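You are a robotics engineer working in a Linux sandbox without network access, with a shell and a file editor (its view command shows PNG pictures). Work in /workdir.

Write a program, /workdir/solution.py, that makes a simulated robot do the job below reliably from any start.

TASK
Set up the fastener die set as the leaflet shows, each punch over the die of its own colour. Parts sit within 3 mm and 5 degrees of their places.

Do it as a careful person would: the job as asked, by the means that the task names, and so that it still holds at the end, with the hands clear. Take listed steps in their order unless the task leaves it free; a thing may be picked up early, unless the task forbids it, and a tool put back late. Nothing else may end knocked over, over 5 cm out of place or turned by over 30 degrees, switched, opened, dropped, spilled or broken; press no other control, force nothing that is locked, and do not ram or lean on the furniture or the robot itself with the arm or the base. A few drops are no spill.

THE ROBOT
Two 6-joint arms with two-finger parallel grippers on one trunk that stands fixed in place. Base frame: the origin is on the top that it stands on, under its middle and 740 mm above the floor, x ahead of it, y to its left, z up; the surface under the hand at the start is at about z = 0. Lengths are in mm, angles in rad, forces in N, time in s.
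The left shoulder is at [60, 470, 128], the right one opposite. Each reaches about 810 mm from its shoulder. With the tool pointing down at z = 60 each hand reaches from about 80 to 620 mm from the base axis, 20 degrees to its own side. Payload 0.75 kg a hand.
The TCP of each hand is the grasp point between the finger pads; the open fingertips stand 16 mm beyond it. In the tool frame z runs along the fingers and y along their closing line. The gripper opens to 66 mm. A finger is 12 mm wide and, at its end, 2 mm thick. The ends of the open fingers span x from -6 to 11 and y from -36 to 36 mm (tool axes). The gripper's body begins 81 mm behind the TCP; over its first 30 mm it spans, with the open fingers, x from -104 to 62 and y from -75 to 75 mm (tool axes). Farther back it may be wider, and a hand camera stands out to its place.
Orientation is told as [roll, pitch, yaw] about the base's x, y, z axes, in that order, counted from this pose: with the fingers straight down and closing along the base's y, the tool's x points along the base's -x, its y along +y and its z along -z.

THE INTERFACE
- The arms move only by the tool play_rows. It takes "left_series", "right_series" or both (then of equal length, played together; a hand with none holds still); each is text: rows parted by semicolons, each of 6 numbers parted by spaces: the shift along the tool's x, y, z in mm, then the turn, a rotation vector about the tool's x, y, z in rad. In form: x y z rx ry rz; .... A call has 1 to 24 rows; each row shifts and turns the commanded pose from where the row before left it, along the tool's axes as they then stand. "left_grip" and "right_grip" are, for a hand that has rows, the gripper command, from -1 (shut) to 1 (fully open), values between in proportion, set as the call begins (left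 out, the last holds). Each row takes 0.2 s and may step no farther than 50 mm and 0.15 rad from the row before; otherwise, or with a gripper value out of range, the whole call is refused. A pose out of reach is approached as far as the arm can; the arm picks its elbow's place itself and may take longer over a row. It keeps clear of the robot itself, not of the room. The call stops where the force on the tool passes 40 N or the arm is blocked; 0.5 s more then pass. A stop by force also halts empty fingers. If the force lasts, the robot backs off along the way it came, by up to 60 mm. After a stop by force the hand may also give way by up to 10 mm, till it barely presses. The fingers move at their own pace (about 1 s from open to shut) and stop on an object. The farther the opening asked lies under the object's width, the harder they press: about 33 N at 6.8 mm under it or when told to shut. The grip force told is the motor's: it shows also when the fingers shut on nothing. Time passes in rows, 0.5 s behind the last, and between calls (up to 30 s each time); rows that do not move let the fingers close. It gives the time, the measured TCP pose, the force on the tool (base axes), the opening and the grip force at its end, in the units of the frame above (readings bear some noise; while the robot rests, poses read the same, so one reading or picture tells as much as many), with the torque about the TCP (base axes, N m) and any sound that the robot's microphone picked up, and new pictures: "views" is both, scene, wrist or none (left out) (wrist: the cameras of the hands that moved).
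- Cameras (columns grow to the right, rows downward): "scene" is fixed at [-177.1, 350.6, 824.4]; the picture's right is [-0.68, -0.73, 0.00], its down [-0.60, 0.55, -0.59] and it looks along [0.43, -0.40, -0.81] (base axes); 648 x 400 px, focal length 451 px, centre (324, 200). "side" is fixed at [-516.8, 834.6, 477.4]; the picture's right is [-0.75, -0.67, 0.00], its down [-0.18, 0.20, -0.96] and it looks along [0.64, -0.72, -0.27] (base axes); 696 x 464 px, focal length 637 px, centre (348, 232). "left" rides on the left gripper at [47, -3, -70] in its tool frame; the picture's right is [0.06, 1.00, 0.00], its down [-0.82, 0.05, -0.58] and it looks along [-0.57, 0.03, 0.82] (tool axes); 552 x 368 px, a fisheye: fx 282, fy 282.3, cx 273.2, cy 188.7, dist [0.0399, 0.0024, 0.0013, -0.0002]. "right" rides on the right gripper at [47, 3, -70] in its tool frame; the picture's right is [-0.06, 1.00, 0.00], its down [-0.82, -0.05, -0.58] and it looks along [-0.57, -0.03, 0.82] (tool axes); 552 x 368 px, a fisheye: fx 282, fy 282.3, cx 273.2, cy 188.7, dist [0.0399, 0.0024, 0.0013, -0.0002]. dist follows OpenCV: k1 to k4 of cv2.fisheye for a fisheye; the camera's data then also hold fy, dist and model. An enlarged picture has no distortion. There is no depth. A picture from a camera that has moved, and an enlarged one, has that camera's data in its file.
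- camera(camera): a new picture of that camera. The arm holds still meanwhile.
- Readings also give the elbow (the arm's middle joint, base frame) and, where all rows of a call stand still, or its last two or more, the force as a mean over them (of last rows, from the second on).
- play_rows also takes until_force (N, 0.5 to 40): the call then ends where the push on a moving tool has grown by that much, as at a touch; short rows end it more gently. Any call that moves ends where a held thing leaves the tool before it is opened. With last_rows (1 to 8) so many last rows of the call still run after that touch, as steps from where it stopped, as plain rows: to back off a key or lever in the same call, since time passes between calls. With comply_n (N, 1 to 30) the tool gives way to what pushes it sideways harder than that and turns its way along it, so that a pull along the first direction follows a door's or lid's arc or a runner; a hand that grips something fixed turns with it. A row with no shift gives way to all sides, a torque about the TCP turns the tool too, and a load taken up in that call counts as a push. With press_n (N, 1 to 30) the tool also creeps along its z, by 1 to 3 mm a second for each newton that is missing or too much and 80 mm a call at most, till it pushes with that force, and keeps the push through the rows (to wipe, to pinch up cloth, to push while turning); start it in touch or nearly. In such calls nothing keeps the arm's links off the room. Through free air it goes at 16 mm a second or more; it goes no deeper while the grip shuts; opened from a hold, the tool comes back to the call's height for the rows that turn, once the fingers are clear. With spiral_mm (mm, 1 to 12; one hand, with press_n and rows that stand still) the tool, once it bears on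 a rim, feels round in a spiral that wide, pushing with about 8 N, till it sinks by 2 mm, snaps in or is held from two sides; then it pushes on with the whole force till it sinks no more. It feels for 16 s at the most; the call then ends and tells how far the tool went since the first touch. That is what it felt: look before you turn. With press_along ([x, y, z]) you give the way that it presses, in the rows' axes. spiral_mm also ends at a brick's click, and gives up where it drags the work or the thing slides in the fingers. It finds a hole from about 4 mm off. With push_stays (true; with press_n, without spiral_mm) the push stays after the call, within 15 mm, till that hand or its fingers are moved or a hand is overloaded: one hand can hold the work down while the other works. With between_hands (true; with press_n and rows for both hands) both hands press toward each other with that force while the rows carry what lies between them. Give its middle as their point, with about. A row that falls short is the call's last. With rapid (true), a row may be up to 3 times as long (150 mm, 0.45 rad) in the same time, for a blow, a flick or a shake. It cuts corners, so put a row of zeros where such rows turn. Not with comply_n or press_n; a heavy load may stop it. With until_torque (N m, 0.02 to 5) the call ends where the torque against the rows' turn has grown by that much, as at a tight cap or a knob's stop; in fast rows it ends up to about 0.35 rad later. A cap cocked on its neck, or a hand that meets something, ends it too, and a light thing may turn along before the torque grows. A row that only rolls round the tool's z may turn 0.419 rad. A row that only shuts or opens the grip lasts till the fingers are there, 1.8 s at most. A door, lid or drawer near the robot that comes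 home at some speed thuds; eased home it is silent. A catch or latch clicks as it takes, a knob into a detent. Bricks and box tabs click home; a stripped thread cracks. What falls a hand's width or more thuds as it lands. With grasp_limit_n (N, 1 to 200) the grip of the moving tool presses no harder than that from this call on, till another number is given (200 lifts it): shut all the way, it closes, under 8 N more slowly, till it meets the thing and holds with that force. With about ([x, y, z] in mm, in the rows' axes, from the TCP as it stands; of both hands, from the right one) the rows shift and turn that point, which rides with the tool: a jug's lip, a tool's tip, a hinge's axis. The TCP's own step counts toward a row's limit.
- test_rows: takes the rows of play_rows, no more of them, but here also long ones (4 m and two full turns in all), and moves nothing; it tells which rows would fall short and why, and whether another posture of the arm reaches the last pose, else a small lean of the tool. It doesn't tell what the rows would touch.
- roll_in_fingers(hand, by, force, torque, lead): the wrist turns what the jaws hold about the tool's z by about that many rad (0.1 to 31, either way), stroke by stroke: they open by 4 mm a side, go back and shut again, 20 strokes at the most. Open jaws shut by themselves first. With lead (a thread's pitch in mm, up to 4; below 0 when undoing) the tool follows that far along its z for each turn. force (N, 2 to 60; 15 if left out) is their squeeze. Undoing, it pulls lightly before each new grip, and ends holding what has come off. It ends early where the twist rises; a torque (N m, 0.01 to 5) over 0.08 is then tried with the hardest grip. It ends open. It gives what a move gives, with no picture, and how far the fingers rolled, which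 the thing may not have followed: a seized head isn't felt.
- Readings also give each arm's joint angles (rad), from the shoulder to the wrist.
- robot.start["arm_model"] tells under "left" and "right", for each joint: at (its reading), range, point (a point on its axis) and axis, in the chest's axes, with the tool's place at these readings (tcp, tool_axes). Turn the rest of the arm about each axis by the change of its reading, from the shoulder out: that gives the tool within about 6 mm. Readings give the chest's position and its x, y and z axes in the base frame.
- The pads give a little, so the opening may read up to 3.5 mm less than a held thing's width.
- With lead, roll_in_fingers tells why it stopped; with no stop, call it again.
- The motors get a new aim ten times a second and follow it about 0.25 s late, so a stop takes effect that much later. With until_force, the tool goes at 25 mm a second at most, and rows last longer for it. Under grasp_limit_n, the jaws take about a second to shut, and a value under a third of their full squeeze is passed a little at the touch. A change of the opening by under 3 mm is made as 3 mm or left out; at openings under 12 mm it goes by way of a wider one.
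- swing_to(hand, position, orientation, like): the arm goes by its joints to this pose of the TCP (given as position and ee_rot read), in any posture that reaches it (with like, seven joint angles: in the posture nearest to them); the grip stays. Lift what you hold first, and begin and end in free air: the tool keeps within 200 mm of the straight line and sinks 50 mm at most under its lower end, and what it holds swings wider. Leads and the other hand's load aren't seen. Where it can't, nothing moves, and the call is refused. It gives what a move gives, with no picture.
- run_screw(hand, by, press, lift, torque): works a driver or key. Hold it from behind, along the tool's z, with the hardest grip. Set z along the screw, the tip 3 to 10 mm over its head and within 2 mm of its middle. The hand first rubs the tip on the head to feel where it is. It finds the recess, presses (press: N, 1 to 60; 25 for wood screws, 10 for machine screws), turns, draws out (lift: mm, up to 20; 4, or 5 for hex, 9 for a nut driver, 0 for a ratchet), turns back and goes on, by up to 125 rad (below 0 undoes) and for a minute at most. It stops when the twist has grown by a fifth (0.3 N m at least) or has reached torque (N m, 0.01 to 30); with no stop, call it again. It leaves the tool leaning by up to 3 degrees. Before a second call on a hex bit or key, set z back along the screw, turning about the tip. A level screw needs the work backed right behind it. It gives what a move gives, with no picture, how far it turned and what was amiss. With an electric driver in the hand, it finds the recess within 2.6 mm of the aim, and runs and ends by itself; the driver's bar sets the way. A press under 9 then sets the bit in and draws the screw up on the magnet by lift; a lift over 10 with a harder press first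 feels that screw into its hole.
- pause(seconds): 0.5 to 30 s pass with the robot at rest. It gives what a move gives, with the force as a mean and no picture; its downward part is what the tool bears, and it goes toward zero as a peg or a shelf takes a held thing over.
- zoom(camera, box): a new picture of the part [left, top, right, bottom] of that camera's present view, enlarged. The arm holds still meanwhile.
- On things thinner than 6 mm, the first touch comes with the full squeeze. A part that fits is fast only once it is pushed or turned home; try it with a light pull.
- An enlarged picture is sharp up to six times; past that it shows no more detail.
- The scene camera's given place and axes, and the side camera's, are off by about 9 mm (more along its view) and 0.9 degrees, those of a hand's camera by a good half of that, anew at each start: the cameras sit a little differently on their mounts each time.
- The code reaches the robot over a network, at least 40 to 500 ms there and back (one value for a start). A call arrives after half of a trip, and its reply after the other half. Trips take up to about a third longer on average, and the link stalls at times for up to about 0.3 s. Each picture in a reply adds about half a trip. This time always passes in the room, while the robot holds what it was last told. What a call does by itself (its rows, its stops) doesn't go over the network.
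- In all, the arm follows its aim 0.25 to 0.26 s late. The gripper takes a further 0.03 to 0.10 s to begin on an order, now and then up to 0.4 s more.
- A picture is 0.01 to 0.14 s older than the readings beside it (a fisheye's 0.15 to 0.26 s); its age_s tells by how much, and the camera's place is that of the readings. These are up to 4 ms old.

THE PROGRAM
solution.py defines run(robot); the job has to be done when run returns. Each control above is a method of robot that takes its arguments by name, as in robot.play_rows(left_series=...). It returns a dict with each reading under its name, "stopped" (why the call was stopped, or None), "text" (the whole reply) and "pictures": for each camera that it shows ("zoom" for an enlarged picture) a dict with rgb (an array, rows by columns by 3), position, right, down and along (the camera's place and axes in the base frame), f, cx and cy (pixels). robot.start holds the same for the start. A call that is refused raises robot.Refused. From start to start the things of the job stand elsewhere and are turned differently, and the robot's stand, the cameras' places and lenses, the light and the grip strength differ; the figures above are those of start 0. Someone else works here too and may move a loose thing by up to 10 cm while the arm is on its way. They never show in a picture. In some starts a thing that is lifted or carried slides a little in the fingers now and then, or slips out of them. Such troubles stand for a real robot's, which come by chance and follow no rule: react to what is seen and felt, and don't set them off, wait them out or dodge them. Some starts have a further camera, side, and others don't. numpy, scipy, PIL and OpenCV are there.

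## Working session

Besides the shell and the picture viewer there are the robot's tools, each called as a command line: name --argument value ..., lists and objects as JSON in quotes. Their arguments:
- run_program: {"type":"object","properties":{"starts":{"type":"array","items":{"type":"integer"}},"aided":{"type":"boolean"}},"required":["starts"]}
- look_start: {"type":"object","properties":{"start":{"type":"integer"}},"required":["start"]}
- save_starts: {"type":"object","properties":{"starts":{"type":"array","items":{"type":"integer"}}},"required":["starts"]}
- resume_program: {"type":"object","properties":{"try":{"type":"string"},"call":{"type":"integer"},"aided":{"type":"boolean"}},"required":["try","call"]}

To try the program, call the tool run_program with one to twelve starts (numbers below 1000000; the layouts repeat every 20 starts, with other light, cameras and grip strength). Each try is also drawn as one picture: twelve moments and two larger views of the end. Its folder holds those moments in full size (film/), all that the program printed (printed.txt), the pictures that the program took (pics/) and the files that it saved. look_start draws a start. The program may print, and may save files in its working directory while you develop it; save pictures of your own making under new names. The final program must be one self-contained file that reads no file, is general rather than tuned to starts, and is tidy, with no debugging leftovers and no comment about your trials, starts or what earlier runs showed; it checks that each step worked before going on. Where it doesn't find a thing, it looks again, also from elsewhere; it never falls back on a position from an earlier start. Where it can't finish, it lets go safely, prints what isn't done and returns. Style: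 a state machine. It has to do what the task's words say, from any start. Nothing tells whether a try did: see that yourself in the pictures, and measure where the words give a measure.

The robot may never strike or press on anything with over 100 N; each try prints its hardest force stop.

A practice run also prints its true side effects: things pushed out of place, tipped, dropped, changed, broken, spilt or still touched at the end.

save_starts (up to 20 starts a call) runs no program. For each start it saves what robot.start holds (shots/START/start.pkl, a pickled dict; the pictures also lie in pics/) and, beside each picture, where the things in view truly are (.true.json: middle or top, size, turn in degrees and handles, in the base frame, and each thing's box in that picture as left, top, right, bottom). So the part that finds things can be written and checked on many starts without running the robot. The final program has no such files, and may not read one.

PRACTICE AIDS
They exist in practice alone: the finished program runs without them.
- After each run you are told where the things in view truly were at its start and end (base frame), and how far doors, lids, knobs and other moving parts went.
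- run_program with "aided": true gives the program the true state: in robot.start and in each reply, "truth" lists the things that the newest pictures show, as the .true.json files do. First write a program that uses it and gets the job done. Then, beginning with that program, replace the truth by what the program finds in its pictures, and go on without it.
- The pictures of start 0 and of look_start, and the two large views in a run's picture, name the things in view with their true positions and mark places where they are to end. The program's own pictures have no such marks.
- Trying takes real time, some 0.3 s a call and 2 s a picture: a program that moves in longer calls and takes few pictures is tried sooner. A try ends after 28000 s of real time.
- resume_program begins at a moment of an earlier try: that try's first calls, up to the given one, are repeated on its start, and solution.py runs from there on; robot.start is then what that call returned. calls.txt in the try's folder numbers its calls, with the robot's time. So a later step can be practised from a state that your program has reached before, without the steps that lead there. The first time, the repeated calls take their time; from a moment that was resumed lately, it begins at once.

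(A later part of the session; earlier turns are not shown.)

```bash
cd /workdir && cat src/40_arm.py src/50_motion.py
```

```text
# ---------------------------------------------------------------- the arms

TOOL_DOWN = np.diag([-1.0, 1.0, -1.0])
# How far an arm may differ from its readings: joint zeros, the camera on the hand, the arm on its stand.
ARM_SPREAD = np.r_[0.025, 0.012, 0.015, 0.05, 0.03, 0.06, [5] * 3, [0.007] * 3, [2.5] * 3, [0.008] * 3]
# The joints keep away from a stretched elbow and a straight wrist.
HANDY_RANGE = np.array([[-np.inf, -1.0, 0.55, -1.75, 0.25, -np.inf], [np.inf, np.inf, 2.65, 1.75, np.inf, np.inf]])

PAD = np.array([3.4, 0.0, 10.0])        # the point between the fingertips that holds a part, in the tool's frame
FULL_OPENING = 66.0
HAND_BODY = np.vstack([solid.balls(36) for solid in (
    box((-35, -76, -105), (25, 76, -78)), box((25, -18, -108), (62, 18, -60)),
    box((-112, -24, -148), (-30, 24, -100)), box((-35, -33, -200), (35, 33, -105)))])
TRUNK = [rod((0, 0, 0), (0, 0, 48), 50), rod((0, 0, 0), (0, 0, 105), 42), rod((0, 0, 70), (-230, 0, 890), 26)]
GUARDED_FOOT = Solid(pose(60 * EZ), (91, 91, 17), 78)       # of an arm: the robot keeps its fingers well off this
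TABLE = box((-2000, -2000, -500), (2000, 2000, 0), False)


def finger_section(length):
    """The x and y range of a finger so far from its tip, y counted outward from the tip's inner edge."""
    return (max(-1.65 - 0.48 * length, -32), 8.4 + 0.23 * length), (0.1 * length, min(1.5 + 0.5 * length, 30))


def finger_balls(opening, lengths):
    balls = []
    for length in lengths:
        (back, front), (inner, outer) = finger_section(length)
        radius = (outer - inner) / 2
        for x in np.linspace(back + 0.7 * radius, front - 0.7 * radius, 4):
            balls += [(x, side * (opening / 2 + inner + radius), 15.5 - length, 1.1 * radius) for side in (-1, 1)]
    return np.array(balls)


def carried(balls, T):
    """The centres and radii of balls that ride on the tool, for each of its poses T."""
    return balls[:, :3] @ T[:, :3, :3].transpose(0, 2, 1) + T[:, None, :3, 3], balls[:, 3]


def finger_hulls(opening):
    for side in (-1, 1):
        sections = [(length, *finger_section(length)) for length in (0, 25, 50, 65)]
        yield np.array([(x, side * (opening / 2 + y), 15.5 - length) for length, xs, ys in sections for x in xs for y in ys])


def turns(axis, angles):
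    """Rotation matrices about y (axis 1) or z (axis 2)."""
    R = np.zeros(np.shape(angles) + (3, 3))
    i, j = (axis + 1) % 3, (axis + 2) % 3
    R[..., axis, axis] = 1
    R[..., i, i] = R[..., j, j] = np.cos(angles)
    R[..., j, i] = np.sin(angles)
    R[..., i, j] = -R[..., j, i]
    return R


class Friction:
    """How far each joint's command has to lead it: by middle + half to turn it up, by middle - half to turn it
    down. Both are learnt as the arm moves; the shoulder's grow with the weight that it holds out."""

    scatter = np.array([1.2, 3.0, 4.0, 2.5, 3.0, 3.0]) / 1000

    def __init__(self):
        self.state = np.array([[0, -17, -9, 0, 0, 0], [5, 10, 8, 2, 2, 4.5]]).T / 1000
        self.doubt = self.scatter[:, None, None] ** 2 * np.diag([1, 0.3])

    @staticmethod
    def burden(q):
        return np.array([1, 0.2 + 0.6 * (np.sin(q[1] + 0.2) + np.sin(q[1] + q[2])), 1, 1, 1, 1])

    def lead(self, q, sense=0):
        return (self.state[:, 0] + sense * self.state[:, 1]) * self.burden(q)

    def unsettle(self, travel):
        self.doubt += self.scatter[:, None, None] ** 2 * np.diag([1, 0.05]) * min(0.02 + 3 * travel, 1)

    def observe(self, q, sense, lead):
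        for j in np.nonzero(sense)[0]:
            h = np.array([1, sense[j]]) * self.burden(q)[j]
            gain = self.doubt[j] @ h / (h @ self.doubt[j] @ h + self.scatter[j] ** 2)
            self.state[j] += gain * np.clip(lead[j] - self.state[j] @ h, -4 * self.scatter[j], 4 * self.scatter[j])
            self.doubt[j] -= np.outer(gain, h @ self.doubt[j])
        self.state[:, 1] = np.maximum(self.state[:, 1], 0.0005)


class Arm:
    """One arm's kinematics. Joint angles are always those of the readings; the 'read' pose is what the robot
    takes them for, and the true pose is where the calibration puts the hand."""

    def __init__(self, name, start):
        model = start["arm_model"][name]
        points = np.array(model["point"])
        upper = points[3] - points[1]
        self.name = name
        self.sign = float(np.sign(model["axis"][0][2]))
        self.shoulder = points[1] + np.round(start["chest position"])
        self.lengths = norm(upper), norm(points[5] - points[3]), norm(model["tcp"] - points[5])
        self.crook = np.arctan2(upper @ heading(self.sign * model["at"][0]), upper[2]) - model["at"][1]
        self.limits = np.clip(np.delete(model["range"], 2, 0).T, *HANDY_RANGE)
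        self.read_mount = inv(self.reading(start)) @ camera_pose(start["pictures"][name])
        self.correct(np.zeros(len(ARM_SPREAD)))
        self.update(start)
        self.aim = self.q.copy()
        self.friction = Friction()
        self.sense = np.zeros(6)    # which way each joint was last turned
        self.barred = []    # postures beyond which the robot would not go
        self.load = []      # the solids of what the hand holds, in the tool's frame

    def correct(self, errors):
        self.zeros = errors[:6]
        self.mount = nudged(self.read_mount, errors[6:12])
        self.stand = nudged(pose(self.shoulder), errors[12:]) @ pose(-self.shoulder)

    def reading(self, reply):
        R = Rotation.from_euler("xyz", reply[self.name + "_ee_rot"]).as_matrix() @ TOOL_DOWN
        return pose(reply[self.name + "_position"], R)

    def update(self, reply):
        q = np.delete(reply[self.name + "_joint angles"], 2)
        self.q = q + np.linalg.pinv(self.jacobian(q)[:3]) @ (reply[self.name + "_position"] - self.links(q)[0][:3, 3])
        self.opening = float(reply[self.name + "_opening"])
        self.force = np.array(reply[self.name + "_force"], float)

    def links(self, q):
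        """The read poses of the tool, with the places of elbow and wrist."""
        q = np.moveaxis(q, -1, 0)
        swivel = turns(2, self.sign * q[0])
        forearm = swivel @ turns(1, q[1] + q[2])
        elbow = self.shoulder + self.lengths[0] * (swivel @ turns(1, q[1] + self.crook))[..., 2]
        wrist = elbow + self.lengths[1] * forearm[..., 2]
        T = np.zeros(q.shape[1:] + (4, 4))
        T[..., :3, :3] = forearm @ turns(2, self.sign * q[3]) @ turns(1, q[4]) @ turns(2, self.sign * q[5])
        T[..., :3, 3], T[..., 3, 3] = wrist + self.lengths[2] * T[..., :3, 2], 1
        return T, elbow, wrist

    def jacobian(self, q):
        T = self.links(q + 1e-5 * np.eye(7, 6))[0]
        return np.hstack([T[:6, :3, 3] - T[6, :3, 3], rotvec(T[:6, :3, :3] @ T[6, :3, :3].T)]).T / 1e-5

    def read_joints(self, T):
        upper, fore, hand = self.lengths
        wrist = T[..., :3, 3] - hand * T[..., :3, 2] - self.shoulder
        span = norm(wrist)
        swivel, lean = np.arctan2(wrist[..., 1], wrist[..., 0]), np.arccos(wrist[..., 2] / span)
        raised = lean - np.arccos(np.clip((upper ** 2 + span ** 2 - fore ** 2) / (2 * upper * span), -1, 1))
        bent = lean + np.arccos(np.clip((fore ** 2 + span ** 2 - upper ** 2) / (2 * fore * span), -1, 1))
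        M = np.swapaxes(turns(2, swivel) @ turns(1, bent), -1, -2) @ T[..., :3, :3]
        return np.stack([self.sign * swivel, raised - self.crook, bent - raised + self.crook,
                         self.sign * np.arctan2(M[..., 1, 2], M[..., 0, 2]), np.arccos(np.clip(M[..., 2, 2], -1, 1)),
                         self.sign * np.arctan2(M[..., 2, 1], -M[..., 2, 0])], -1)

    def tool_at(self, q):
        return self.stand @ self.links(q + self.zeros)[0]

    def joints_for(self, T):
        return self.read_joints(inv(self.stand) @ T) - self.zeros

    @property
    def tool(self):
        return self.tool_at(self.q)

    def easy_aim(self):
        """The command under which the arm stays where it is and pushes on nothing."""
        return self.q + self.friction.lead(self.q)

    def slack(self, q):
        return np.minimum(q - self.limits[0], self.limits[1] - q).min(-1)

    def balls(self, q, opening, loaded=True, margin=0.0):
        """Groups of balls that enclose the arm and its load in each of the postures q, the hand's body with a margin."""
        T, elbow, wrist = self.links(q + self.zeros)
        T = self.stand @ T
        on_tool = [finger_balls(opening, (1, 3, 6, 9.5, 14, 20)), finger_balls(opening, (26, 33, 42, 52, 65, 80))]
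        on_tool += [HAND_BODY + [0, 0, 0, margin]] + [solid.balls(15) for solid in self.load if loaded]
        groups = [carried(balls, T) for balls in on_tool]
        share = np.linspace(0, 1, 7)[:, None]
        groups.append((wrist[:, None] + share * (elbow - wrist)[:, None], np.array([55, 50, 42, 42, 42, 45, 60])))
        groups.append((elbow[:, None] + share[1:4] * (self.shoulder - elbow)[:, None], np.array([60, 55, 50])))
        return groups

    def own_room(self, q, opening):
        """How far the hand keeps from its own arm, and from where the robot will not let it go."""
        T, elbow, wrist = self.links(q)
        centres, radii = carried(finger_balls(opening, (1, 6, 14, 28, 50, 80)), T)
        rooms = [GUARDED_FOOT.distance(centres - self.shoulder * [1, 1, 0]) - radii - 22]
        rooms += [30 * (np.abs(q[:, None] - np.reshape(self.barred, (-1, 6))) / [0.15, 0.1, 0.1, 0.3, 0.2, 0.5] - 1).max(2)]
        centres, radii = carried(HAND_BODY[HAND_BODY[:, 2] > -150], T)
        for end, radius in ((wrist, 15), (self.shoulder, 30)):
            link, off = (end - elbow)[:, None], centres - elbow[:, None]
            share = np.clip((off * link).sum(2) / (link ** 2).sum(2), 0, 0.85)
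            rooms.append(norm(off - share[..., None] * link) - radii - radius)
        return np.hstack(rooms).min(1)

    def room(self, q, solids, opening, loaded=True, margin=0.0):
        """How far each of the postures q keeps from each solid, and last from the arm itself."""
        return np.c_[clearances(solids, self.balls(q, opening, loaded, margin)), self.own_room(q, opening)]

    def stand_solids(self):
        foot = self.shoulder * [1, 1, 0]
        return [rod(foot, foot + 14 * EZ, 112), rod(foot, foot + 170 * EZ, 75),
                box(foot + [-200, -60, 0], foot + [0, 60, 65])]

    def moving_solids(self, q):
        tool, elbow, wrist = self.links(q + self.zeros)
        return [rod(self.shoulder, elbow + 60 * unit(elbow - self.shoulder), 70),
                rod(elbow, wrist + 50 * unit(wrist - elbow), 50),
                box((-112, -76, -230), (62, 76, -55)).moved(tool), box((-32, -62, -60), (28, 62, 16)).moved(tool)]


class Calibration:
    """Learns the arms' errors and the die base's place together, from hand-camera sightings of the base."""

    def __init__(self, arms, base):
        self.arms, self.anchor, self.base = arms, base, base
        self.x = np.zeros(3 + len(ARM_SPREAD) * len(arms))
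        self.sightings = {arm: [] for arm in arms}

    def add(self, arm, view, fit):
        """Keep where the base lay as seen from the camera, and how sure that is."""
        noise = 4 * np.linalg.inv(fit.weight + 1e-6 * np.eye(6)) + np.diag([0.15] * 3 + [0.001] * 3) ** 2
        self.sightings[arm].append((view.q, inv(view.T) @ fit.T, np.linalg.inv(np.linalg.cholesky(noise))))
        for _ in range(3):
            misses = self.misses(self.x)
            J = np.array([(self.misses(self.x + 1e-3 * e) - misses).ravel() for e in np.eye(len(self.x))]).T / 1e-3
            step, w = np.zeros_like(self.x), np.ones(misses.size)
            for _ in range(4):
                step = -np.linalg.solve(J.T @ (J * w[:, None]) + np.eye(len(step)), J.T @ (w * misses.ravel()) + self.x)
                w = np.repeat(1 / (1 + ((misses + (J @ step).reshape(-1, 6)) ** 2).sum(1) / 40), 6)
            self.x = self.x + step
        self.misses(self.x)

    def misses(self, x):
        self.base = nudged(self.anchor, np.array([15 * x[0], 15 * x[1], 0, 0, 0, 0.03 * x[2]]))
        rows = []
        for arm, errors in zip(self.arms, x[3:].reshape(len(self.arms), -1)):
            arm.correct(errors * ARM_SPREAD)
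            if self.sightings[arm]:
                q, seen, sureness = (np.array(column) for column in zip(*self.sightings[arm]))
                T = arm.tool_at(q) @ arm.mount @ seen
                miss = np.hstack([T[:, :3, 3] - self.base[:3, 3], rotvec(T[:, :3, :3] @ self.base[:3, :3].T)])
                rows.append(np.einsum("nij,nj->ni", sureness, miss))
        return np.vstack(rows)


# ---------------------------------------------------------------- moving and looking

JOINT_WEIGHTS = np.array([1.5, 1.5, 1.0, 0.5, 0.5, 0.25])
LEAST_TURN = np.array([0.4, 1.0, 1.0, 0.8, 0.8, 1.5]) / 1000


class Trouble(Exception):
    """A step did not work."""


def joint_line(arm, a, b, step):
    """Postures from a (left out) to b, so close that the tool moves at most step between them and turns in proportion."""
    T = arm.links(np.linspace(a, b, 17))[0]
    moves = np.linalg.inv(T[:-1]) @ T[1:]
    rows = 16 * max(norm(moves[:, :3, 3]).max(), 335 * norm(rotvec(moves[:, :3, :3])).max()) / step
    return np.linspace(a, b, int(rows) + 2)[1:]


def apart(q, other):
    return norm((q - other) * JOINT_WEIGHTS)


def free_route(arm, goal, solids, opening, patience=1500):
    """Postures to pass on a clear way to the posture goal, or None: straight, lifted, or else found by search."""
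    ends = np.array([arm.q, goal])
    needed = arm.room(ends, solids, opening) - 1

    def clear(*route):
        way = np.vstack([joint_line(arm, a, b, 15) for a, b in zip(route, route[1:])])
        enough = np.minimum((needed + 40 * apart(way[:, None], ends)[..., None]).min(1), 15)
        return (arm.room(way, solids, opening) >= enough).all()

    def shortened(route):
        if len(route) == 1:
            return []
        reach = next(k for k in range(len(route) - 1, 0, -1) if k == 1 or clear(route[0], route[k]))
        return [route[reach]] + shortened(route[reach:])

    if clear(*ends):
        return [goal]
    for rise in (40, 90, 160, 250):
        tools = arm.tool_at(ends)
        tools[:, 2, 3] = np.maximum(tools[:, 2, 3], tools[:, 2, 3].min() + rise)
        route = [arm.q, *np.clip(arm.joints_for(tools), *arm.limits), goal]
        if clear(*route):
            return shortened(route)
    trees, chance = ([[arm.q]], [[goal]]), np.random.default_rng(0)
    for attempt in range(patience):
        own, other = trees[attempt % 2], trees[1 - attempt % 2]
        aim = chance.uniform(*arm.limits)
        branch = own[np.argmin(apart(np.array([path[-1] for path in own]), aim))]
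        q = branch[-1] + (aim - branch[-1]) * min(1, chance.uniform(0.1, 0.7) / apart(aim, branch[-1]))
        if clear(branch[-1], q):
            own.append(branch + [q])
            facing = other[np.argmin(apart(np.array([path[-1] for path in other]), q))]
            if clear(q, facing[-1]):
                route = (own[-1] + facing[::-1])[::-1 if attempt % 2 else 1]
                for _ in range(2):
                    route = [arm.q] + shortened([q for a, b in zip(route, route[1:]) for q in np.linspace(a, b, 3, False)] + [goal])
                return route[1:]
    return None


class Driver:
    """Moves the arms along joint paths, leading each joint's command by its friction, and takes pictures."""

    def __init__(self, robot):
        self.robot = robot
        self.arms = [Arm(name, robot.start) for name in ("left", "right")]
        self.table_tones = {arm: View(robot.start["pictures"][arm.name]).table_tones for arm in self.arms}
        self.resting = False

    def call(self, control, **arguments):
        try:
            reply = getattr(self.robot, control)(**arguments)
        except self.robot.Refused as refusal:
            raise Trouble(f"{control} was refused: {refusal}") from None
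        if control != "zoom":
            self.resting = control == "pause"
            for arm in self.arms:
                arm.update(reply)
        return reply

    def rest(self):
        if not self.resting:
            self.call("pause", seconds=0.5)

    def anchor(self, arm):
        """Command the arm to where it is. Rows only add to the robot's command, which drifts from the aim kept here."""
        arm.aim, arm.sense = arm.easy_aim(), np.zeros(6)
        T = arm.links(arm.aim)[0]
        with contextlib.suppress(Trouble):
            self.call("swing_to", hand=arm.name, position=T[:3, 3].tolist(), like=np.insert(arm.aim, 2, 0).tolist(),
                      orientation=Rotation.from_matrix(T[:3, :3] @ TOOL_DOWN).as_euler("xyz").tolist())

    def play(self, arm, aims, opening=None):
        options = {} if opening is None else {arm.name + "_grip": float(np.clip(2 * opening / FULL_OPENING - 1, -1, 1))}
        aims = np.vstack([joint_line(arm, a, b, 48) for a, b in zip([arm.aim, *aims], aims)])
        for first in range(0, len(aims), 24):
            batch = aims[first:first + 24]
            T = arm.links(np.vstack([arm.aim, batch]))[0]
            moves = np.linalg.inv(T[:-1]) @ T[1:]
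            rows = np.hstack([moves[:, :3, 3], rotvec(moves[:, :3, :3])])
            options[arm.name + "_series"] = "; ".join(" ".join(f"{v:.6f}" for v in row) for row in rows)
            reply = self.call("play_rows", **options)
            arm.aim = batch[-1]
            if reply["stopped"]:
                arm.aim = arm.q
                raise Trouble(f"the {arm.name} arm was stopped: {reply['stopped']}")
            if "out of reach" in reply["text"]:
                self.anchor(arm)
                if differs(T[-1], arm.links(arm.q)[0], 15):
                    arm.barred.append(arm.q)
                    raise Trouble(f"the {arm.name} arm was sent out of its reach")

    def follow(self, arm, way, opening=None, free=True):
        """Pass through the postures of way. Only a move through free air tells about the friction."""
        moves = np.diff(np.vstack([arm.q, way]), axis=0)
        moving = np.abs(moves).sum(0) > LEAST_TURN
        aims = [np.where(moving, q + arm.friction.lead(q, np.sign(move)), arm.aim) for q, move in zip(way, moves)]
        arm.friction.unsettle(apart(way[-1], arm.q))
        arm.sense = np.where(moving, np.sign(moves[-1]), arm.sense)
        taken_up = joint_line(arm, arm.aim, aims[0] - moves[0], 5)
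        self.play(arm, np.vstack([taken_up, aims, aims[-1]]), opening)
        if norm(arm.tool_at(way[-1])[:3, 3] - arm.tool[:3, 3]) > 25:
            raise Trouble(f"the {arm.name} arm did not get where it was sent")
        if free:
            arm.friction.observe(arm.q, arm.sense * moving, arm.aim - arm.q)

    def travel(self, arm, goal, solids, opening=None):
        route = free_route(arm, goal, solids, max(arm.opening, opening or 0))
        if route is None:
            raise Trouble(f"the {arm.name} arm has no clear way")
        self.anchor(arm)
        way = []
        for a, b in zip([arm.q] + route, route):
            line = joint_line(arm, a, b, 35 if arm.load else 45)
            last = np.vstack([a, line])[-2]
            way += [*line[:-1], last + 0.6 * (b - last), last + 0.9 * (b - last), b]
        self.follow(arm, np.array(way), opening)

    def straight(self, arm, T, step=10.0, opening=None, free=True):
        """Take the tool to T on a straight line."""
        start = arm.tool
        change = change_to(start, T)
        count = int(max(norm(change[:3]) / step, norm(change[3:]) / 0.06)) + 1
        way = arm.joints_for(np.array([nudged(start, change * (k + 1) / count) for k in range(count)]))
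        if np.abs(np.diff(np.vstack([arm.q, way]), axis=0)).max() > 0.5:
            raise Trouble(f"the {arm.name} arm cannot go straight there")
        self.follow(arm, way, opening, free)

    def nudge(self, arm, T):
        """A small correction toward T, by as few joints as will do: each that turns brings its own scatter."""
        weights = np.array([1, 1, 0.3, 35, 35, 45])
        J, miss = arm.jacobian(arm.q) * weights[:, None], change_to(arm.tool, T) * weights
        options = []
        for used in itertools.product((0, 1), repeat=6):
            turn = used * np.linalg.solve((J * used).T @ (J * used) + 100 * np.eye(6), (J * used).T @ miss)
            scatter = norm(J.T) * Friction.scatter * np.where(turn * arm.sense < 0, 0.6, 0.3) * used
            options.append((norm(J @ turn - miss) ** 2 + norm(scatter) ** 2, turn))
        self.follow(arm, arm.q[None] + min(options[1:], key=lambda option: option[0])[1])

    def settle(self, arm, T, across=0.6, upward=1.2):
        for attempt in range(8):
            miss = change_to(arm.tool, T)
            if norm(miss[:2]) < across and abs(miss[2]) < upward and norm(miss[3:]) < across / 55:
                return
            if norm(miss[:3]) > 4 and attempt > 2:
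                raise Trouble(f"something holds the {arm.name} hand back")
            if norm(miss[:3]) > 4:
                self.straight(arm, T, 4.0)
            else:
                self.nudge(arm, T)

    def sink(self, arm, T):
        """Go down to T in touch with something, leaning against what keeps the tool off to the side.
        Tell how far above T it has stopped."""
        lean = np.zeros(3)
        for _ in range(4):
            self.straight(arm, shifted(T, lean), 2, free=False)
            miss = change_to(T, arm.tool)[:3]
            if miss[2] < 2.5:
                break
            lean = np.clip(lean - 0.8 * miss, -2, 2) * [1, 1, 0]
        return miss[2]

    def grip(self, arm, opening):
        """Open or shut the fingers, with the arm eased so that it neither sinks nor springs aside."""
        self.play(arm, arm.easy_aim()[None], opening)
        before = np.inf
        while abs(arm.opening - before) > 0.4:
            before = arm.opening
            self.call("pause", seconds=0.5)

    def feel_for_hole(self, arm):
        """Let the robot press the held part down and feel round in a spiral."""
        self.call("play_rows", press_n=6, spiral_mm=6, press_along=(-arm.tool[2, :3]).tolist(),
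                  **{arm.name + "_series": "0 0 0 0 0 0"})
        self.anchor(arm)

    def touch_down(self, arm):
        """Lower the hand until it or its load rests on something."""
        row = " ".join(f"{v:.3f}" for v in np.r_[-arm.tool[2, :3] * (arm.tool[2, 3] - 17) / 24, 0, 0, 0])
        self.call("play_rows", until_force=15, **{arm.name + "_series": "; ".join([row] * 24)})
        arm.aim = arm.q

    def look(self, arm, points):
        """An enlarged picture of these points from the hand's camera, with the fingers marked as hiding."""
        self.rest()
        lens = self.robot.start["pictures"][arm.name]
        size = np.array(lens["rgb"].shape[1::-1])
        rays = unit(apply(inv(arm.tool @ arm.mount), points))
        off_axis = np.arccos(rays[:, 2:])
        bent = off_axis * np.polyval([*lens["dist"][::-1], 1], off_axis ** 2)
        uv = unit(rays[:, :2]) * bent * [lens["f"], lens["fy"]] + [lens["cx"], lens["cy"]]
        low = np.clip(np.floor(uv.min(0)), 0, size - 20)
        high = np.clip(np.ceil(uv.max(0)), low + 20, size)
        picture = self.call("zoom", camera=arm.name, box=[int(v) for v in (*low, *high)])["pictures"]["zoom"]
        q = arm.read_joints(camera_pose(picture) @ inv(arm.read_mount))
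        view = View(picture, arm.tool_at(q) @ arm.mount, self.table_tones[arm])
        view.arm, view.q = arm, q
        for finger in finger_hulls(arm.opening):
            view.hide(apply(arm.tool_at(q), finger), 0.008 * view.f)
        return view
```

```bash
cd /workdir && cat src/85_plan.py src/90_job.py
```

```text
# ---------------------------------------------------------------- choosing how to hold and move a part

LIFT = 45.0         # how far the hand rises over a place where it takes or leaves a part
HOVER = 25.0        # how far a part waits over the mouth of its seat
GAPS = (16.0, 10.0, 6.0)        # how much wider than a part the fingers may open
STOP_COST = 3.0     # of putting a part down on the way, to take it up anew


@functools.cache
def holds_of(shape):
    """Poses of the tool in a part's frame: closing along y, and tilted about y by any angle."""
    holds = []
    for roll, tilt in itertools.product(shape.rolls, np.arange(-180, 180, 5) * DEG):
        R = rot(roll * EX) @ rot(tilt * EY) @ TOOL_DOWN
        height = shape.grip_z + shape.grip_shift * np.cos(tilt) + abs(roll) * shape.width / 2
        holds.append(pose(height * EZ - R @ PAD, R))
    return np.array(holds)


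def squared(held):
    """A part's pose in the tool's frame, once the pads have pressed it square and to the middle."""
    return pose(held[:3, 3] * [1, 0, 1], turn_onto(held[:3, 1], EY) @ held[:3, :3])


class Grasp:
    """An arm at a part: the part's pose T, the tool's pose in the part's frame, the fingers' opening around it,
    and the straight way up from there."""

    def __init__(self, arm, T, hold, opening, rise):
        self.arm, self.T, self.hold, self.opening = arm, T, hold, opening
        self.up = unit(EZ - T[:3, 1] * T[2, 1])
        self.rise = rise

    def tool(self, height=0.0):
        return shifted(self.T @ self.hold, height * self.up)


class Station:
    """A pose at which a part is taken up or put down, with what each hold costs each arm there. If the part is
    in the working hand already, at the pose held, only that hold counts and less room to spare will do."""

    def __init__(self, bench, part, T, held=None, rise=LIFT, care=1.0):
        self.shape, self.T, self.rise, self.care = part.shape, T, rise, care
        self.holds, arms = (holds_of(part.shape), bench.arms) if held is None else (inv(held)[None], [bench.working])
        self.costs = {arm: self.weigh(arm, bench.solids(arm, part), held is None, bench.leeway) for arm in arms}
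        self.least = np.array([costs.min((1, 2)) for costs in self.costs.values()])

    def effort(self, arm, tools, q):
        """Low where the hand is upright, its camera sees the part aslant and the joints are far from their ends.
        A nearly straight elbow or wrist makes fine moves unsteady."""
        lean = np.arccos(np.clip(-tools[:, 2, 2], -1, 1))
        aslant = np.arccos(np.abs(unit((tools @ arm.mount)[:, :3, 3] - self.T[:3, 3]) @ self.T[:3, 2]).clip(0, 1))
        unsteady = 3 * np.maximum(1.2 - q[0, :, 2], 0) + np.maximum(0.6 - q[0, :, 4], 0)
        unclear = 2 * np.maximum(aslant - 0.9, 0) + 0.3 * np.exp(-20 * aslant ** 2) * (self.shape is not PLATE)
        return np.where(lean < 1.35, 0.6 * lean ** 2, np.inf) + 4 * np.abs(tools[:, 2, 1]) + self.care * (unsteady + unclear) + (
            0.05 / np.maximum(arm.slack(q).min(0) + 0.01, 0.01) + 0.03 * np.abs(q[0, :, 3:6:2]).sum(1))

    def weigh(self, arm, solids, spare, leeway):
        """The cost of each hold, turn of the part and gap."""
        parts = np.tile(self.T @ self.shape.turns, (len(self.holds), 1, 1))
        tools = np.tile(parts @ np.repeat(self.holds, len(self.shape.turns), 0), (3, 1, 1, 1))
        across = parts[:, :3, 1]
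        tools[..., :3, 3] += np.array([0, 0.4, 1])[:, None, None] * self.rise * unit(EZ - across * across[:, 2:])
        q = arm.joints_for(tools)
        effort = self.effort(arm, tools[0], q)
        costs = np.full((len(parts), len(GAPS)), np.inf)
        left = np.nonzero((arm.slack(q).min(0) > 0.05 * spare) & np.isfinite(effort) & (np.abs(across[:, 2]) < 0.55)
                          & (np.abs(q[2] - q[0]).max(1) < 0.8))[0]
        room = np.full((len(left), len(solids) + 1), 15.0)
        for k, gap in reversed(list(enumerate(GAPS + (-2.0,)))):
            for level in q:
                clear = arm.room(level[left], solids, self.shape.width + gap, False, 0 if spare else -4)
                room = np.minimum(room, clear + leeway + (0 if spare else 1))
            left, room = left[room.min(1) > 0.3], room[room.min(1) > 0.3]
            if gap > 0:
                costs[left, k] = effort[left] + 0.25 * k ** 2 + (2 + self.care) * norm(1 / (room + 0.5) - 1 / 15.5)
        return costs.reshape(len(self.holds), -1, len(GAPS))

    def grasp(self, arm, hold):
        turn, gap = np.unravel_index(self.costs[arm][hold].argmin(), self.costs[arm].shape[1:])
        return Grasp(arm, self.T @ self.shape.turns[turn], self.holds[hold], self.shape.width + GAPS[gap], self.rise)


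def seat_station(bench, part, held=None):
    return Station(bench, part, bench.seat_of(part), held, part.depth + HOVER, 4.0)


def free_places(bench, part, near, arms):
    """A few free places on the table that one of the arms reaches, spread out from a point."""
    places = bench.bare[distance_to(bench.things(part) + TRUNK, bench.bare) > (110 if part.shape is PLATE else 55)]
    reach = np.array([norm(places - arm.shoulder * [1, 1, 0]) for arm in arms])
    order = np.argsort(norm(places - near) + reach.max(0))
    chosen = []
    for place in places[order[((reach > 230) & (reach < 560)).any(0)[order]]]:
        if len(chosen) < 6 and all(norm(place - other) > 90 for other in chosen):
            chosen.append(place)
    return chosen


def table_stations(bench, part, places, lying, held=None):
    """Stations where the part stands at these places, and if need be also lies there."""
    if part.shape is PLATE:
        poses = [pose(place + 7 * EZ, rot(yaw * DEG * EZ)) for place in places for yaw in (0, 45, 90, 135)]
    else:
        axes = [EZ] + [heading(yaw * DEG) for yaw in range(0, 360, 60) if lying]
        poses = [resting(part.shape, pose(place, turn_onto(EZ, axis))) for place in places for axis in axes]
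    return [Station(bench, part, T, held) for T in poses]


def refuge(bench, part, held):
    """A station on the table for the part in the hand, or None: standing, lying, or else leaning as it is held."""
    places = free_places(bench, part, bench.working.tool[:3, 3], [bench.working])
    stations = table_stations(bench, part, places, True, held)
    for place, yaw in itertools.product(places, range(0, 360, 60)):
        T = pose(place + 19 * EZ, rot(yaw * DEG * EZ) @ TOOL_DOWN) @ held
        stations.append(Station(bench, part, max(T, resting(part.shape, T), key=lambda T: T[2, 3]), held))
    liking = lambda up: 3 * (up > 0.99) - 9 * (0.15 < abs(up) < 0.99)
    return min((station for station in stations if np.isfinite(station.least.min())),
               key=lambda station: station.least.min() - liking(station.T[2, 2]), default=None)


def first_move(starts, stops, goals):
    """The cheapest chain of up to three moves from one of the starts by way of stops to one of the goals:
    its cost, and the grasp and the station with which its first move begins and ends."""
    onward = {goal: 0.0 for goal in goals}
    for _ in range(2):
        onward.update({stop: min(STOP_COST + (stop.least + other.least).min() + cost for other, cost in onward.items())
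                       for stop in stops})
    cost, start, end = min((((start.least + end.least).min() + onward[end], start, end) for start in starts for end in onward),
                           key=lambda chain: chain[0], default=(np.inf, None, None))
    if not np.isfinite(cost):
        return np.inf, None, None
    arm, hold = np.unravel_index((start.least + end.least).argmin(), start.least.shape)
    return cost, start.grasp(list(start.costs)[arm], hold), end


def pick_stations(bench, part):
    ways = [part.T, upended(part.T)] if part.shape.reversible else [part.T]
    on_post = distance_to(part.solids(), apply(bench.base, [(x, 0, z) for x in POST_X for z in range(25, 96, 5)])).min() < 0
    rise = max(LIFT, on_post * (POST_TOP + HOVER + part.shape.half_height - part.T[2, 3]))
    return [Station(bench, part, T, rise=rise) for T in ways if T[2, 2] > -0.5 or len(ways) == 1]


def stops_for(bench, part, starts):
    places = free_places(bench, part, bench.base[:3, 3], bench.arms)
    return table_stations(bench, part, places, max(start.T[2, 2] for start in starts) < 0.9)


def plan_seating(bench, part):
    """The first move toward a part's seat, (grasp, station), where no station stands for the seat itself.
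    The part goes by way of the table if it had better be turned over or change hands."""
    starts, seat = pick_stations(bench, part), seat_station(bench, part)
    cost, grasp, end = first_move(starts, [], [seat])
    if cost > STOP_COST + seat.least.min() + min(start.least.min() for start in starts):
        cost, grasp, end = first_move(starts, stops_for(bench, part, starts), [seat])
    return grasp, None if end is seat else end


def plan_clearing(bench, part):
    """A move that takes a part out of the way, to a place from where it is easy to seat."""
    starts, seat = pick_stations(bench, part), seat_station(bench, part)
    moves = [(first_move(starts, [], [stop]), min((stop.least + seat.least).min(), 9)) for stop in stops_for(bench, part, starts)]
    return min(moves, key=lambda move: move[0][0] + move[1])[0][1:] if moves else (None, None)


# ---------------------------------------------------------------- the job, as a state machine

State = enum.Enum("State", "FIND_BASE CALIBRATE SURVEY FIND_PARTS CHOOSE APPROACH GRASP CARRY INSERT "
                           "SET_DOWN RELEASE VERIFY RECOVER FINISH DONE")
MOST_SETBACKS = 30
MOST_MOVES = 40


class Job:
    """Each state has a method of its name, which does that step, checks it and returns the next state.
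    A step that did not work raises Trouble and leads to RECOVER."""

    def __init__(self, robot):
        self.driver = Driver(robot)
        self.bench = Bench(self.driver)
        self.views = []         # the latest wide views of the table
        self.lost_at = None     # where to search first for a part that has gone
        self.part = None        # the part that is being moved
        self.take = self.leave = None       # the grasps at which it is taken up and put down
        self.stop = None        # the station on the table that it goes to, or None for its seat
        self.held = None        # its pose in the tool's frame while it is in the hand
        self.verified = 0       # how many parts were seated at the last check of the whole set
        self.setbacks = self.moves = self.searches = self.tries = 0

    def run(self, state=State.FIND_BASE):
        while state is not State.DONE:
            try:
                state = getattr(self, state.name.lower())()
            except Trouble as trouble:
                print(f"{state.name}: {trouble}")
                self.setbacks += 1
                state = State.RECOVER if self.setbacks < MOST_SETBACKS + 4 * self.holding() else State.FINISH

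    # -------- getting to know the table

    def find_base(self):
        for _ in range(3):
            self.bench.find_base()
            if self.bench.base is not None:
                return State.CALIBRATE
        print("The die base was not found.")
        return State.FINISH

    def calibrate(self):
        """Done from high up at first, and from closer by once the leaflet's place is known."""
        bench = self.bench
        for arm in sorted(bench.arms, key=lambda arm: arm is not bench.working):
            bench.calibrate(arm, 5 if bench.leaflet is None else 8)
            if len(bench.calibration.sightings[arm]) < 3:
                raise Trouble(f"the {arm.name} hand's camera has not seen the base well enough")
        for view in self.views:
            view.T = view.arm.tool_at(view.q) @ view.arm.mount
        return State.SURVEY if bench.leaflet is None else State.FIND_PARTS

    def survey(self):
        bench, first = self.bench, self.bench.leaflet is None
        around, self.lost_at = self.lost_at, None
        self.views = bench.survey(around)
        if around is None:
            self.searches += 1
            bench.map_table(self.views)
            for part in bench.parts:
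                if not part.seated:
                    part.T = None
        return State.CALIBRATE if first else State.FIND_PARTS

    def find_parts(self):
        views, self.views = self.views, []
        self.bench.find_parts(views)
        if all(part.T is not None for part in self.bench.parts):
            self.searches = 0
            return State.CHOOSE
        return State.SURVEY if self.searches < 3 else State.CHOOSE

    # -------- moving one part

    def choose(self):
        """The next part of the leaflet's steps, or before it one that is in the way."""
        bench = self.bench
        due = next((part for part in bench.parts if not part.seated), None)
        if (due is None or due.shape is PLATE) and self.verified < sum(part.seated for part in bench.parts):
            return State.VERIFY
        self.moves += 1
        if due is None or due.T is None or self.moves > MOST_MOVES or self.setbacks >= MOST_SETBACKS:
            return State.FINISH
        loose = [part for part in bench.parts if not part.seated and part.T is not None and part is not due]
        hindering = [part for part in loose if WORK_ZONE.moved(bench.base).distance(part.T[:3, 3]) < 4]
        if not hindering:
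            self.part, (self.take, self.stop) = due, plan_seating(bench, due)
            if self.take is not None:
                return State.APPROACH
            nearness = lambda part: distance_to(part.solids(), np.array([due.T, bench.seat_of(due)])[:, :3, 3]).min()
            hindering = sorted((part for part in loose if nearness(part) < 80), key=nearness)
        for part in hindering:
            self.part, (self.take, self.stop) = part, plan_clearing(bench, part)
            if self.take is not None:
                return State.APPROACH
        print(f"No way was found to bring the {due.name} to its seat.")
        bench.leeway += 2
        self.lost_at, due.T = due.T[:3, 3], None
        return State.SURVEY if bench.leeway < 9 else State.FINISH

    def approach(self):
        bench, part, take = self.bench, self.part, self.take
        bench.go(take.arm, take.arm.joints_for(take.tool(take.rise)), take.opening, LOWEST_AIR)
        T = bench.sight_resting(part, take.T)
        if T is None:
            raise Trouble(f"the {part.name} is not where it was")
        moved = differs(take.T, T, 5)
        part.T = take.T = T
        return State.CHOOSE if moved else State.GRASP

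    def grasp(self):
        driver, part, take, arm = self.driver, self.part, self.take, self.take.arm
        driver.straight(arm, take.tool(24), 7)
        driver.settle(arm, take.tool(24), 0.12 * (take.opening - part.shape.width), 3)
        driver.straight(arm, take.tool(), 4)
        driver.settle(arm, take.tool(), 1.0, 1.2)
        if norm(change_to(arm.tool, take.tool())[:3]) > 3 + self.bench.leeway:
            raise Trouble(f"the fingers did not get around the {part.name}")
        driver.grip(arm, 0)
        self.held, self.tries = squared(inv(arm.tool) @ take.T), 0
        if not self.holding():
            self.held = None
            raise Trouble(f"the fingers did not close on the {part.name}")
        part.T, arm.load = None, part.solids(self.held)
        driver.straight(arm, shifted(arm.tool, take.rise * take.up), 6)
        return State.CARRY

    def holding(self):
        return self.held is not None and -5 < self.take.arm.opening - self.part.shape.width < 3

    def look_in_hand(self):
        """Bring the held part's pose up to date; tell whether it has slid."""
        arm, before = self.take.arm, self.held
        self.driver.rest()
        if not self.holding():
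            raise Trouble(f"the {self.part.name} has slipped out of the fingers")
        spreads = [np.kron(np.eye(2), arm.tool[:3, :3]) * [shift, 0.8, shift, 0.015, turn, 0.015]
                   for shift, turn in ((1.2, 0.04), (5, 0.25), (8, 0.7))]
        fit = self.bench.sight(self.part, arm.tool @ before, spreads)
        if fit.support > 0.52:
            self.held = inv(arm.tool) @ fit.T
            arm.load = self.part.solids(self.held)
        return differs(before, self.held, 3)

    def carry(self):
        """Bring the part over its place, by the hold that the hand turns out to have."""
        bench, part, arm = self.bench, self.part, self.take.arm
        self.look_in_hand()
        station = seat_station(bench, part, self.held) if self.stop is None else Station(bench, part, self.stop.T, self.held)
        if self.tries > 3 or self.setbacks > MOST_SETBACKS or not np.isfinite(station.least.min()):
            station = self.stop = refuge(bench, part, self.held)
            if station is None:
                raise Trouble(f"there is no place to put the {part.name} down")
        station.costs[arm] += self.tries * bench.chance.random(station.costs[arm].shape)     # try again another way
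        self.leave = station.grasp(arm, 0)
        bench.go(arm, arm.joints_for(self.leave.tool(self.leave.rise)), None, LOWEST_AIR)
        if self.look_in_hand() and self.tries < 6:
            self.tries += 1
            return State.CARRY
        return State.INSERT if self.stop is None else State.SET_DOWN

    def aim_at(self, T):
        """Have the grasp at the goal put the part at T, turned about its axis as it is held now."""
        now = self.take.arm.tool @ self.held
        if self.part.shape is PLATE:
            self.leave.T = T if T[:3, 0] @ now[:3, 0] > 0 else half_turned(T)
        else:
            self.leave.T = pose(T[:3, 3], turn_onto(now[:3, 2], T[:3, 2]) @ now[:3, :3])
        self.leave.hold = inv(self.held)

    def insert(self):
        driver, part, leave, arm = self.driver, self.part, self.leave, self.take.arm
        driver.straight(arm, leave.tool(part.depth + 8), 5)
        self.aim_at(self.bench.sight_seat(part))
        self.look_in_hand()
        self.aim_at(leave.T)
        driver.settle(arm, leave.tool(part.depth + 3), 0.5, 1.3)
        pressed = False
        for height in [*np.arange(part.depth - 5.5, 3, -14), -1]:
            short = driver.sink(arm, leave.tool(height))
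            pressed |= arm.force[2] > 13
            if short > 3.5 and self.tries >= 2:
                driver.feel_for_hole(arm)
                short, pressed = driver.sink(arm, leave.tool(height)), True
            if short > 3.5:
                raise Trouble(f"the {part.name} did not slide into its seat")
        if pressed and self.look_in_hand():
            raise Trouble(f"the {part.name} was pushed aside in the fingers")
        return State.RELEASE

    def set_down(self):
        driver, leave, arm = self.driver, self.leave, self.take.arm
        self.aim_at(self.stop.T)
        driver.straight(arm, leave.tool(6), 7)
        driver.settle(arm, leave.tool(5), 1.2, 1.5)
        if driver.sink(arm, leave.tool(-1)) > 4.5 + 2 * self.tries:
            raise Trouble(f"the {self.part.name} did not get down to the table")
        return State.RELEASE

    def release(self):
        part, leave, arm = self.part, self.leave, self.take.arm
        self.held, arm.load = None, []
        self.driver.grip(arm, leave.opening)
        self.driver.straight(arm, leave.tool(leave.rise), 6)
        T = self.bench.sight_resting(part, leave.T)
        if T is None:
            raise Trouble(f"the {part.name} did not stay where it was put")
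        part.T, part.seated = T, self.stop is None and part.matches(T, leave.T)
        self.part, self.bench.leeway = None, 0.0
        return State.CHOOSE

    # -------- checking, recovering and ending

    def verify(self):
        """Look over all that is seated, before the plate covers it and at the end."""
        astray = self.bench.astray()
        self.verified = sum(part.seated for part in self.bench.parts) - len(astray)
        for part in astray:
            print(f"The {part.name} is not in its seat any more.")
            part.T, part.seated, self.lost_at = None, False, self.bench.base[:3, 3]
        return State.SURVEY if astray else State.CHOOSE

    def recover(self):
        bench, arm = self.bench, self.bench.working
        self.driver.rest()
        self.driver.anchor(arm)
        self.tries += 1
        if self.part is not None and not self.holding():
            self.lost_at = arm.tool[:3, 3]
            self.driver.grip(arm, max(arm.opening, self.part.shape.width + GAPS[-1]))
            self.part.T, self.part, self.held, arm.load = None, None, None, []
        if arm.tool[2, 3] < 150:
            self.driver.straight(arm, shifted(arm.tool, min(150 - arm.tool[2, 3], 90) * EZ), 6, free=False)
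        if self.held is not None:
            return State.CARRY
        return State.FIND_BASE if bench.base is None else State.CALIBRATE if bench.leaflet is None else State.SURVEY

    def finish(self):
        try:
            if self.held is not None:
                self.driver.touch_down(self.take.arm)
                self.driver.grip(self.take.arm, self.take.opening)
                self.held, self.take.arm.load = None, []
                self.driver.straight(self.take.arm, shifted(self.take.arm.tool, LIFT * EZ), 6)
            for arm in sorted(self.bench.arms, key=lambda arm: arm is not self.bench.working):
                self.bench.park(arm)
        except Trouble as trouble:
            print(f"FINISH: {trouble}")
        undone = [part.name for part in self.bench.parts if not part.seated]
        print("Not in place: " + ", ".join(undone) + "." if undone else "The die set is set up.")
        return State.DONE


def run(robot):
    Job(robot).run()
```

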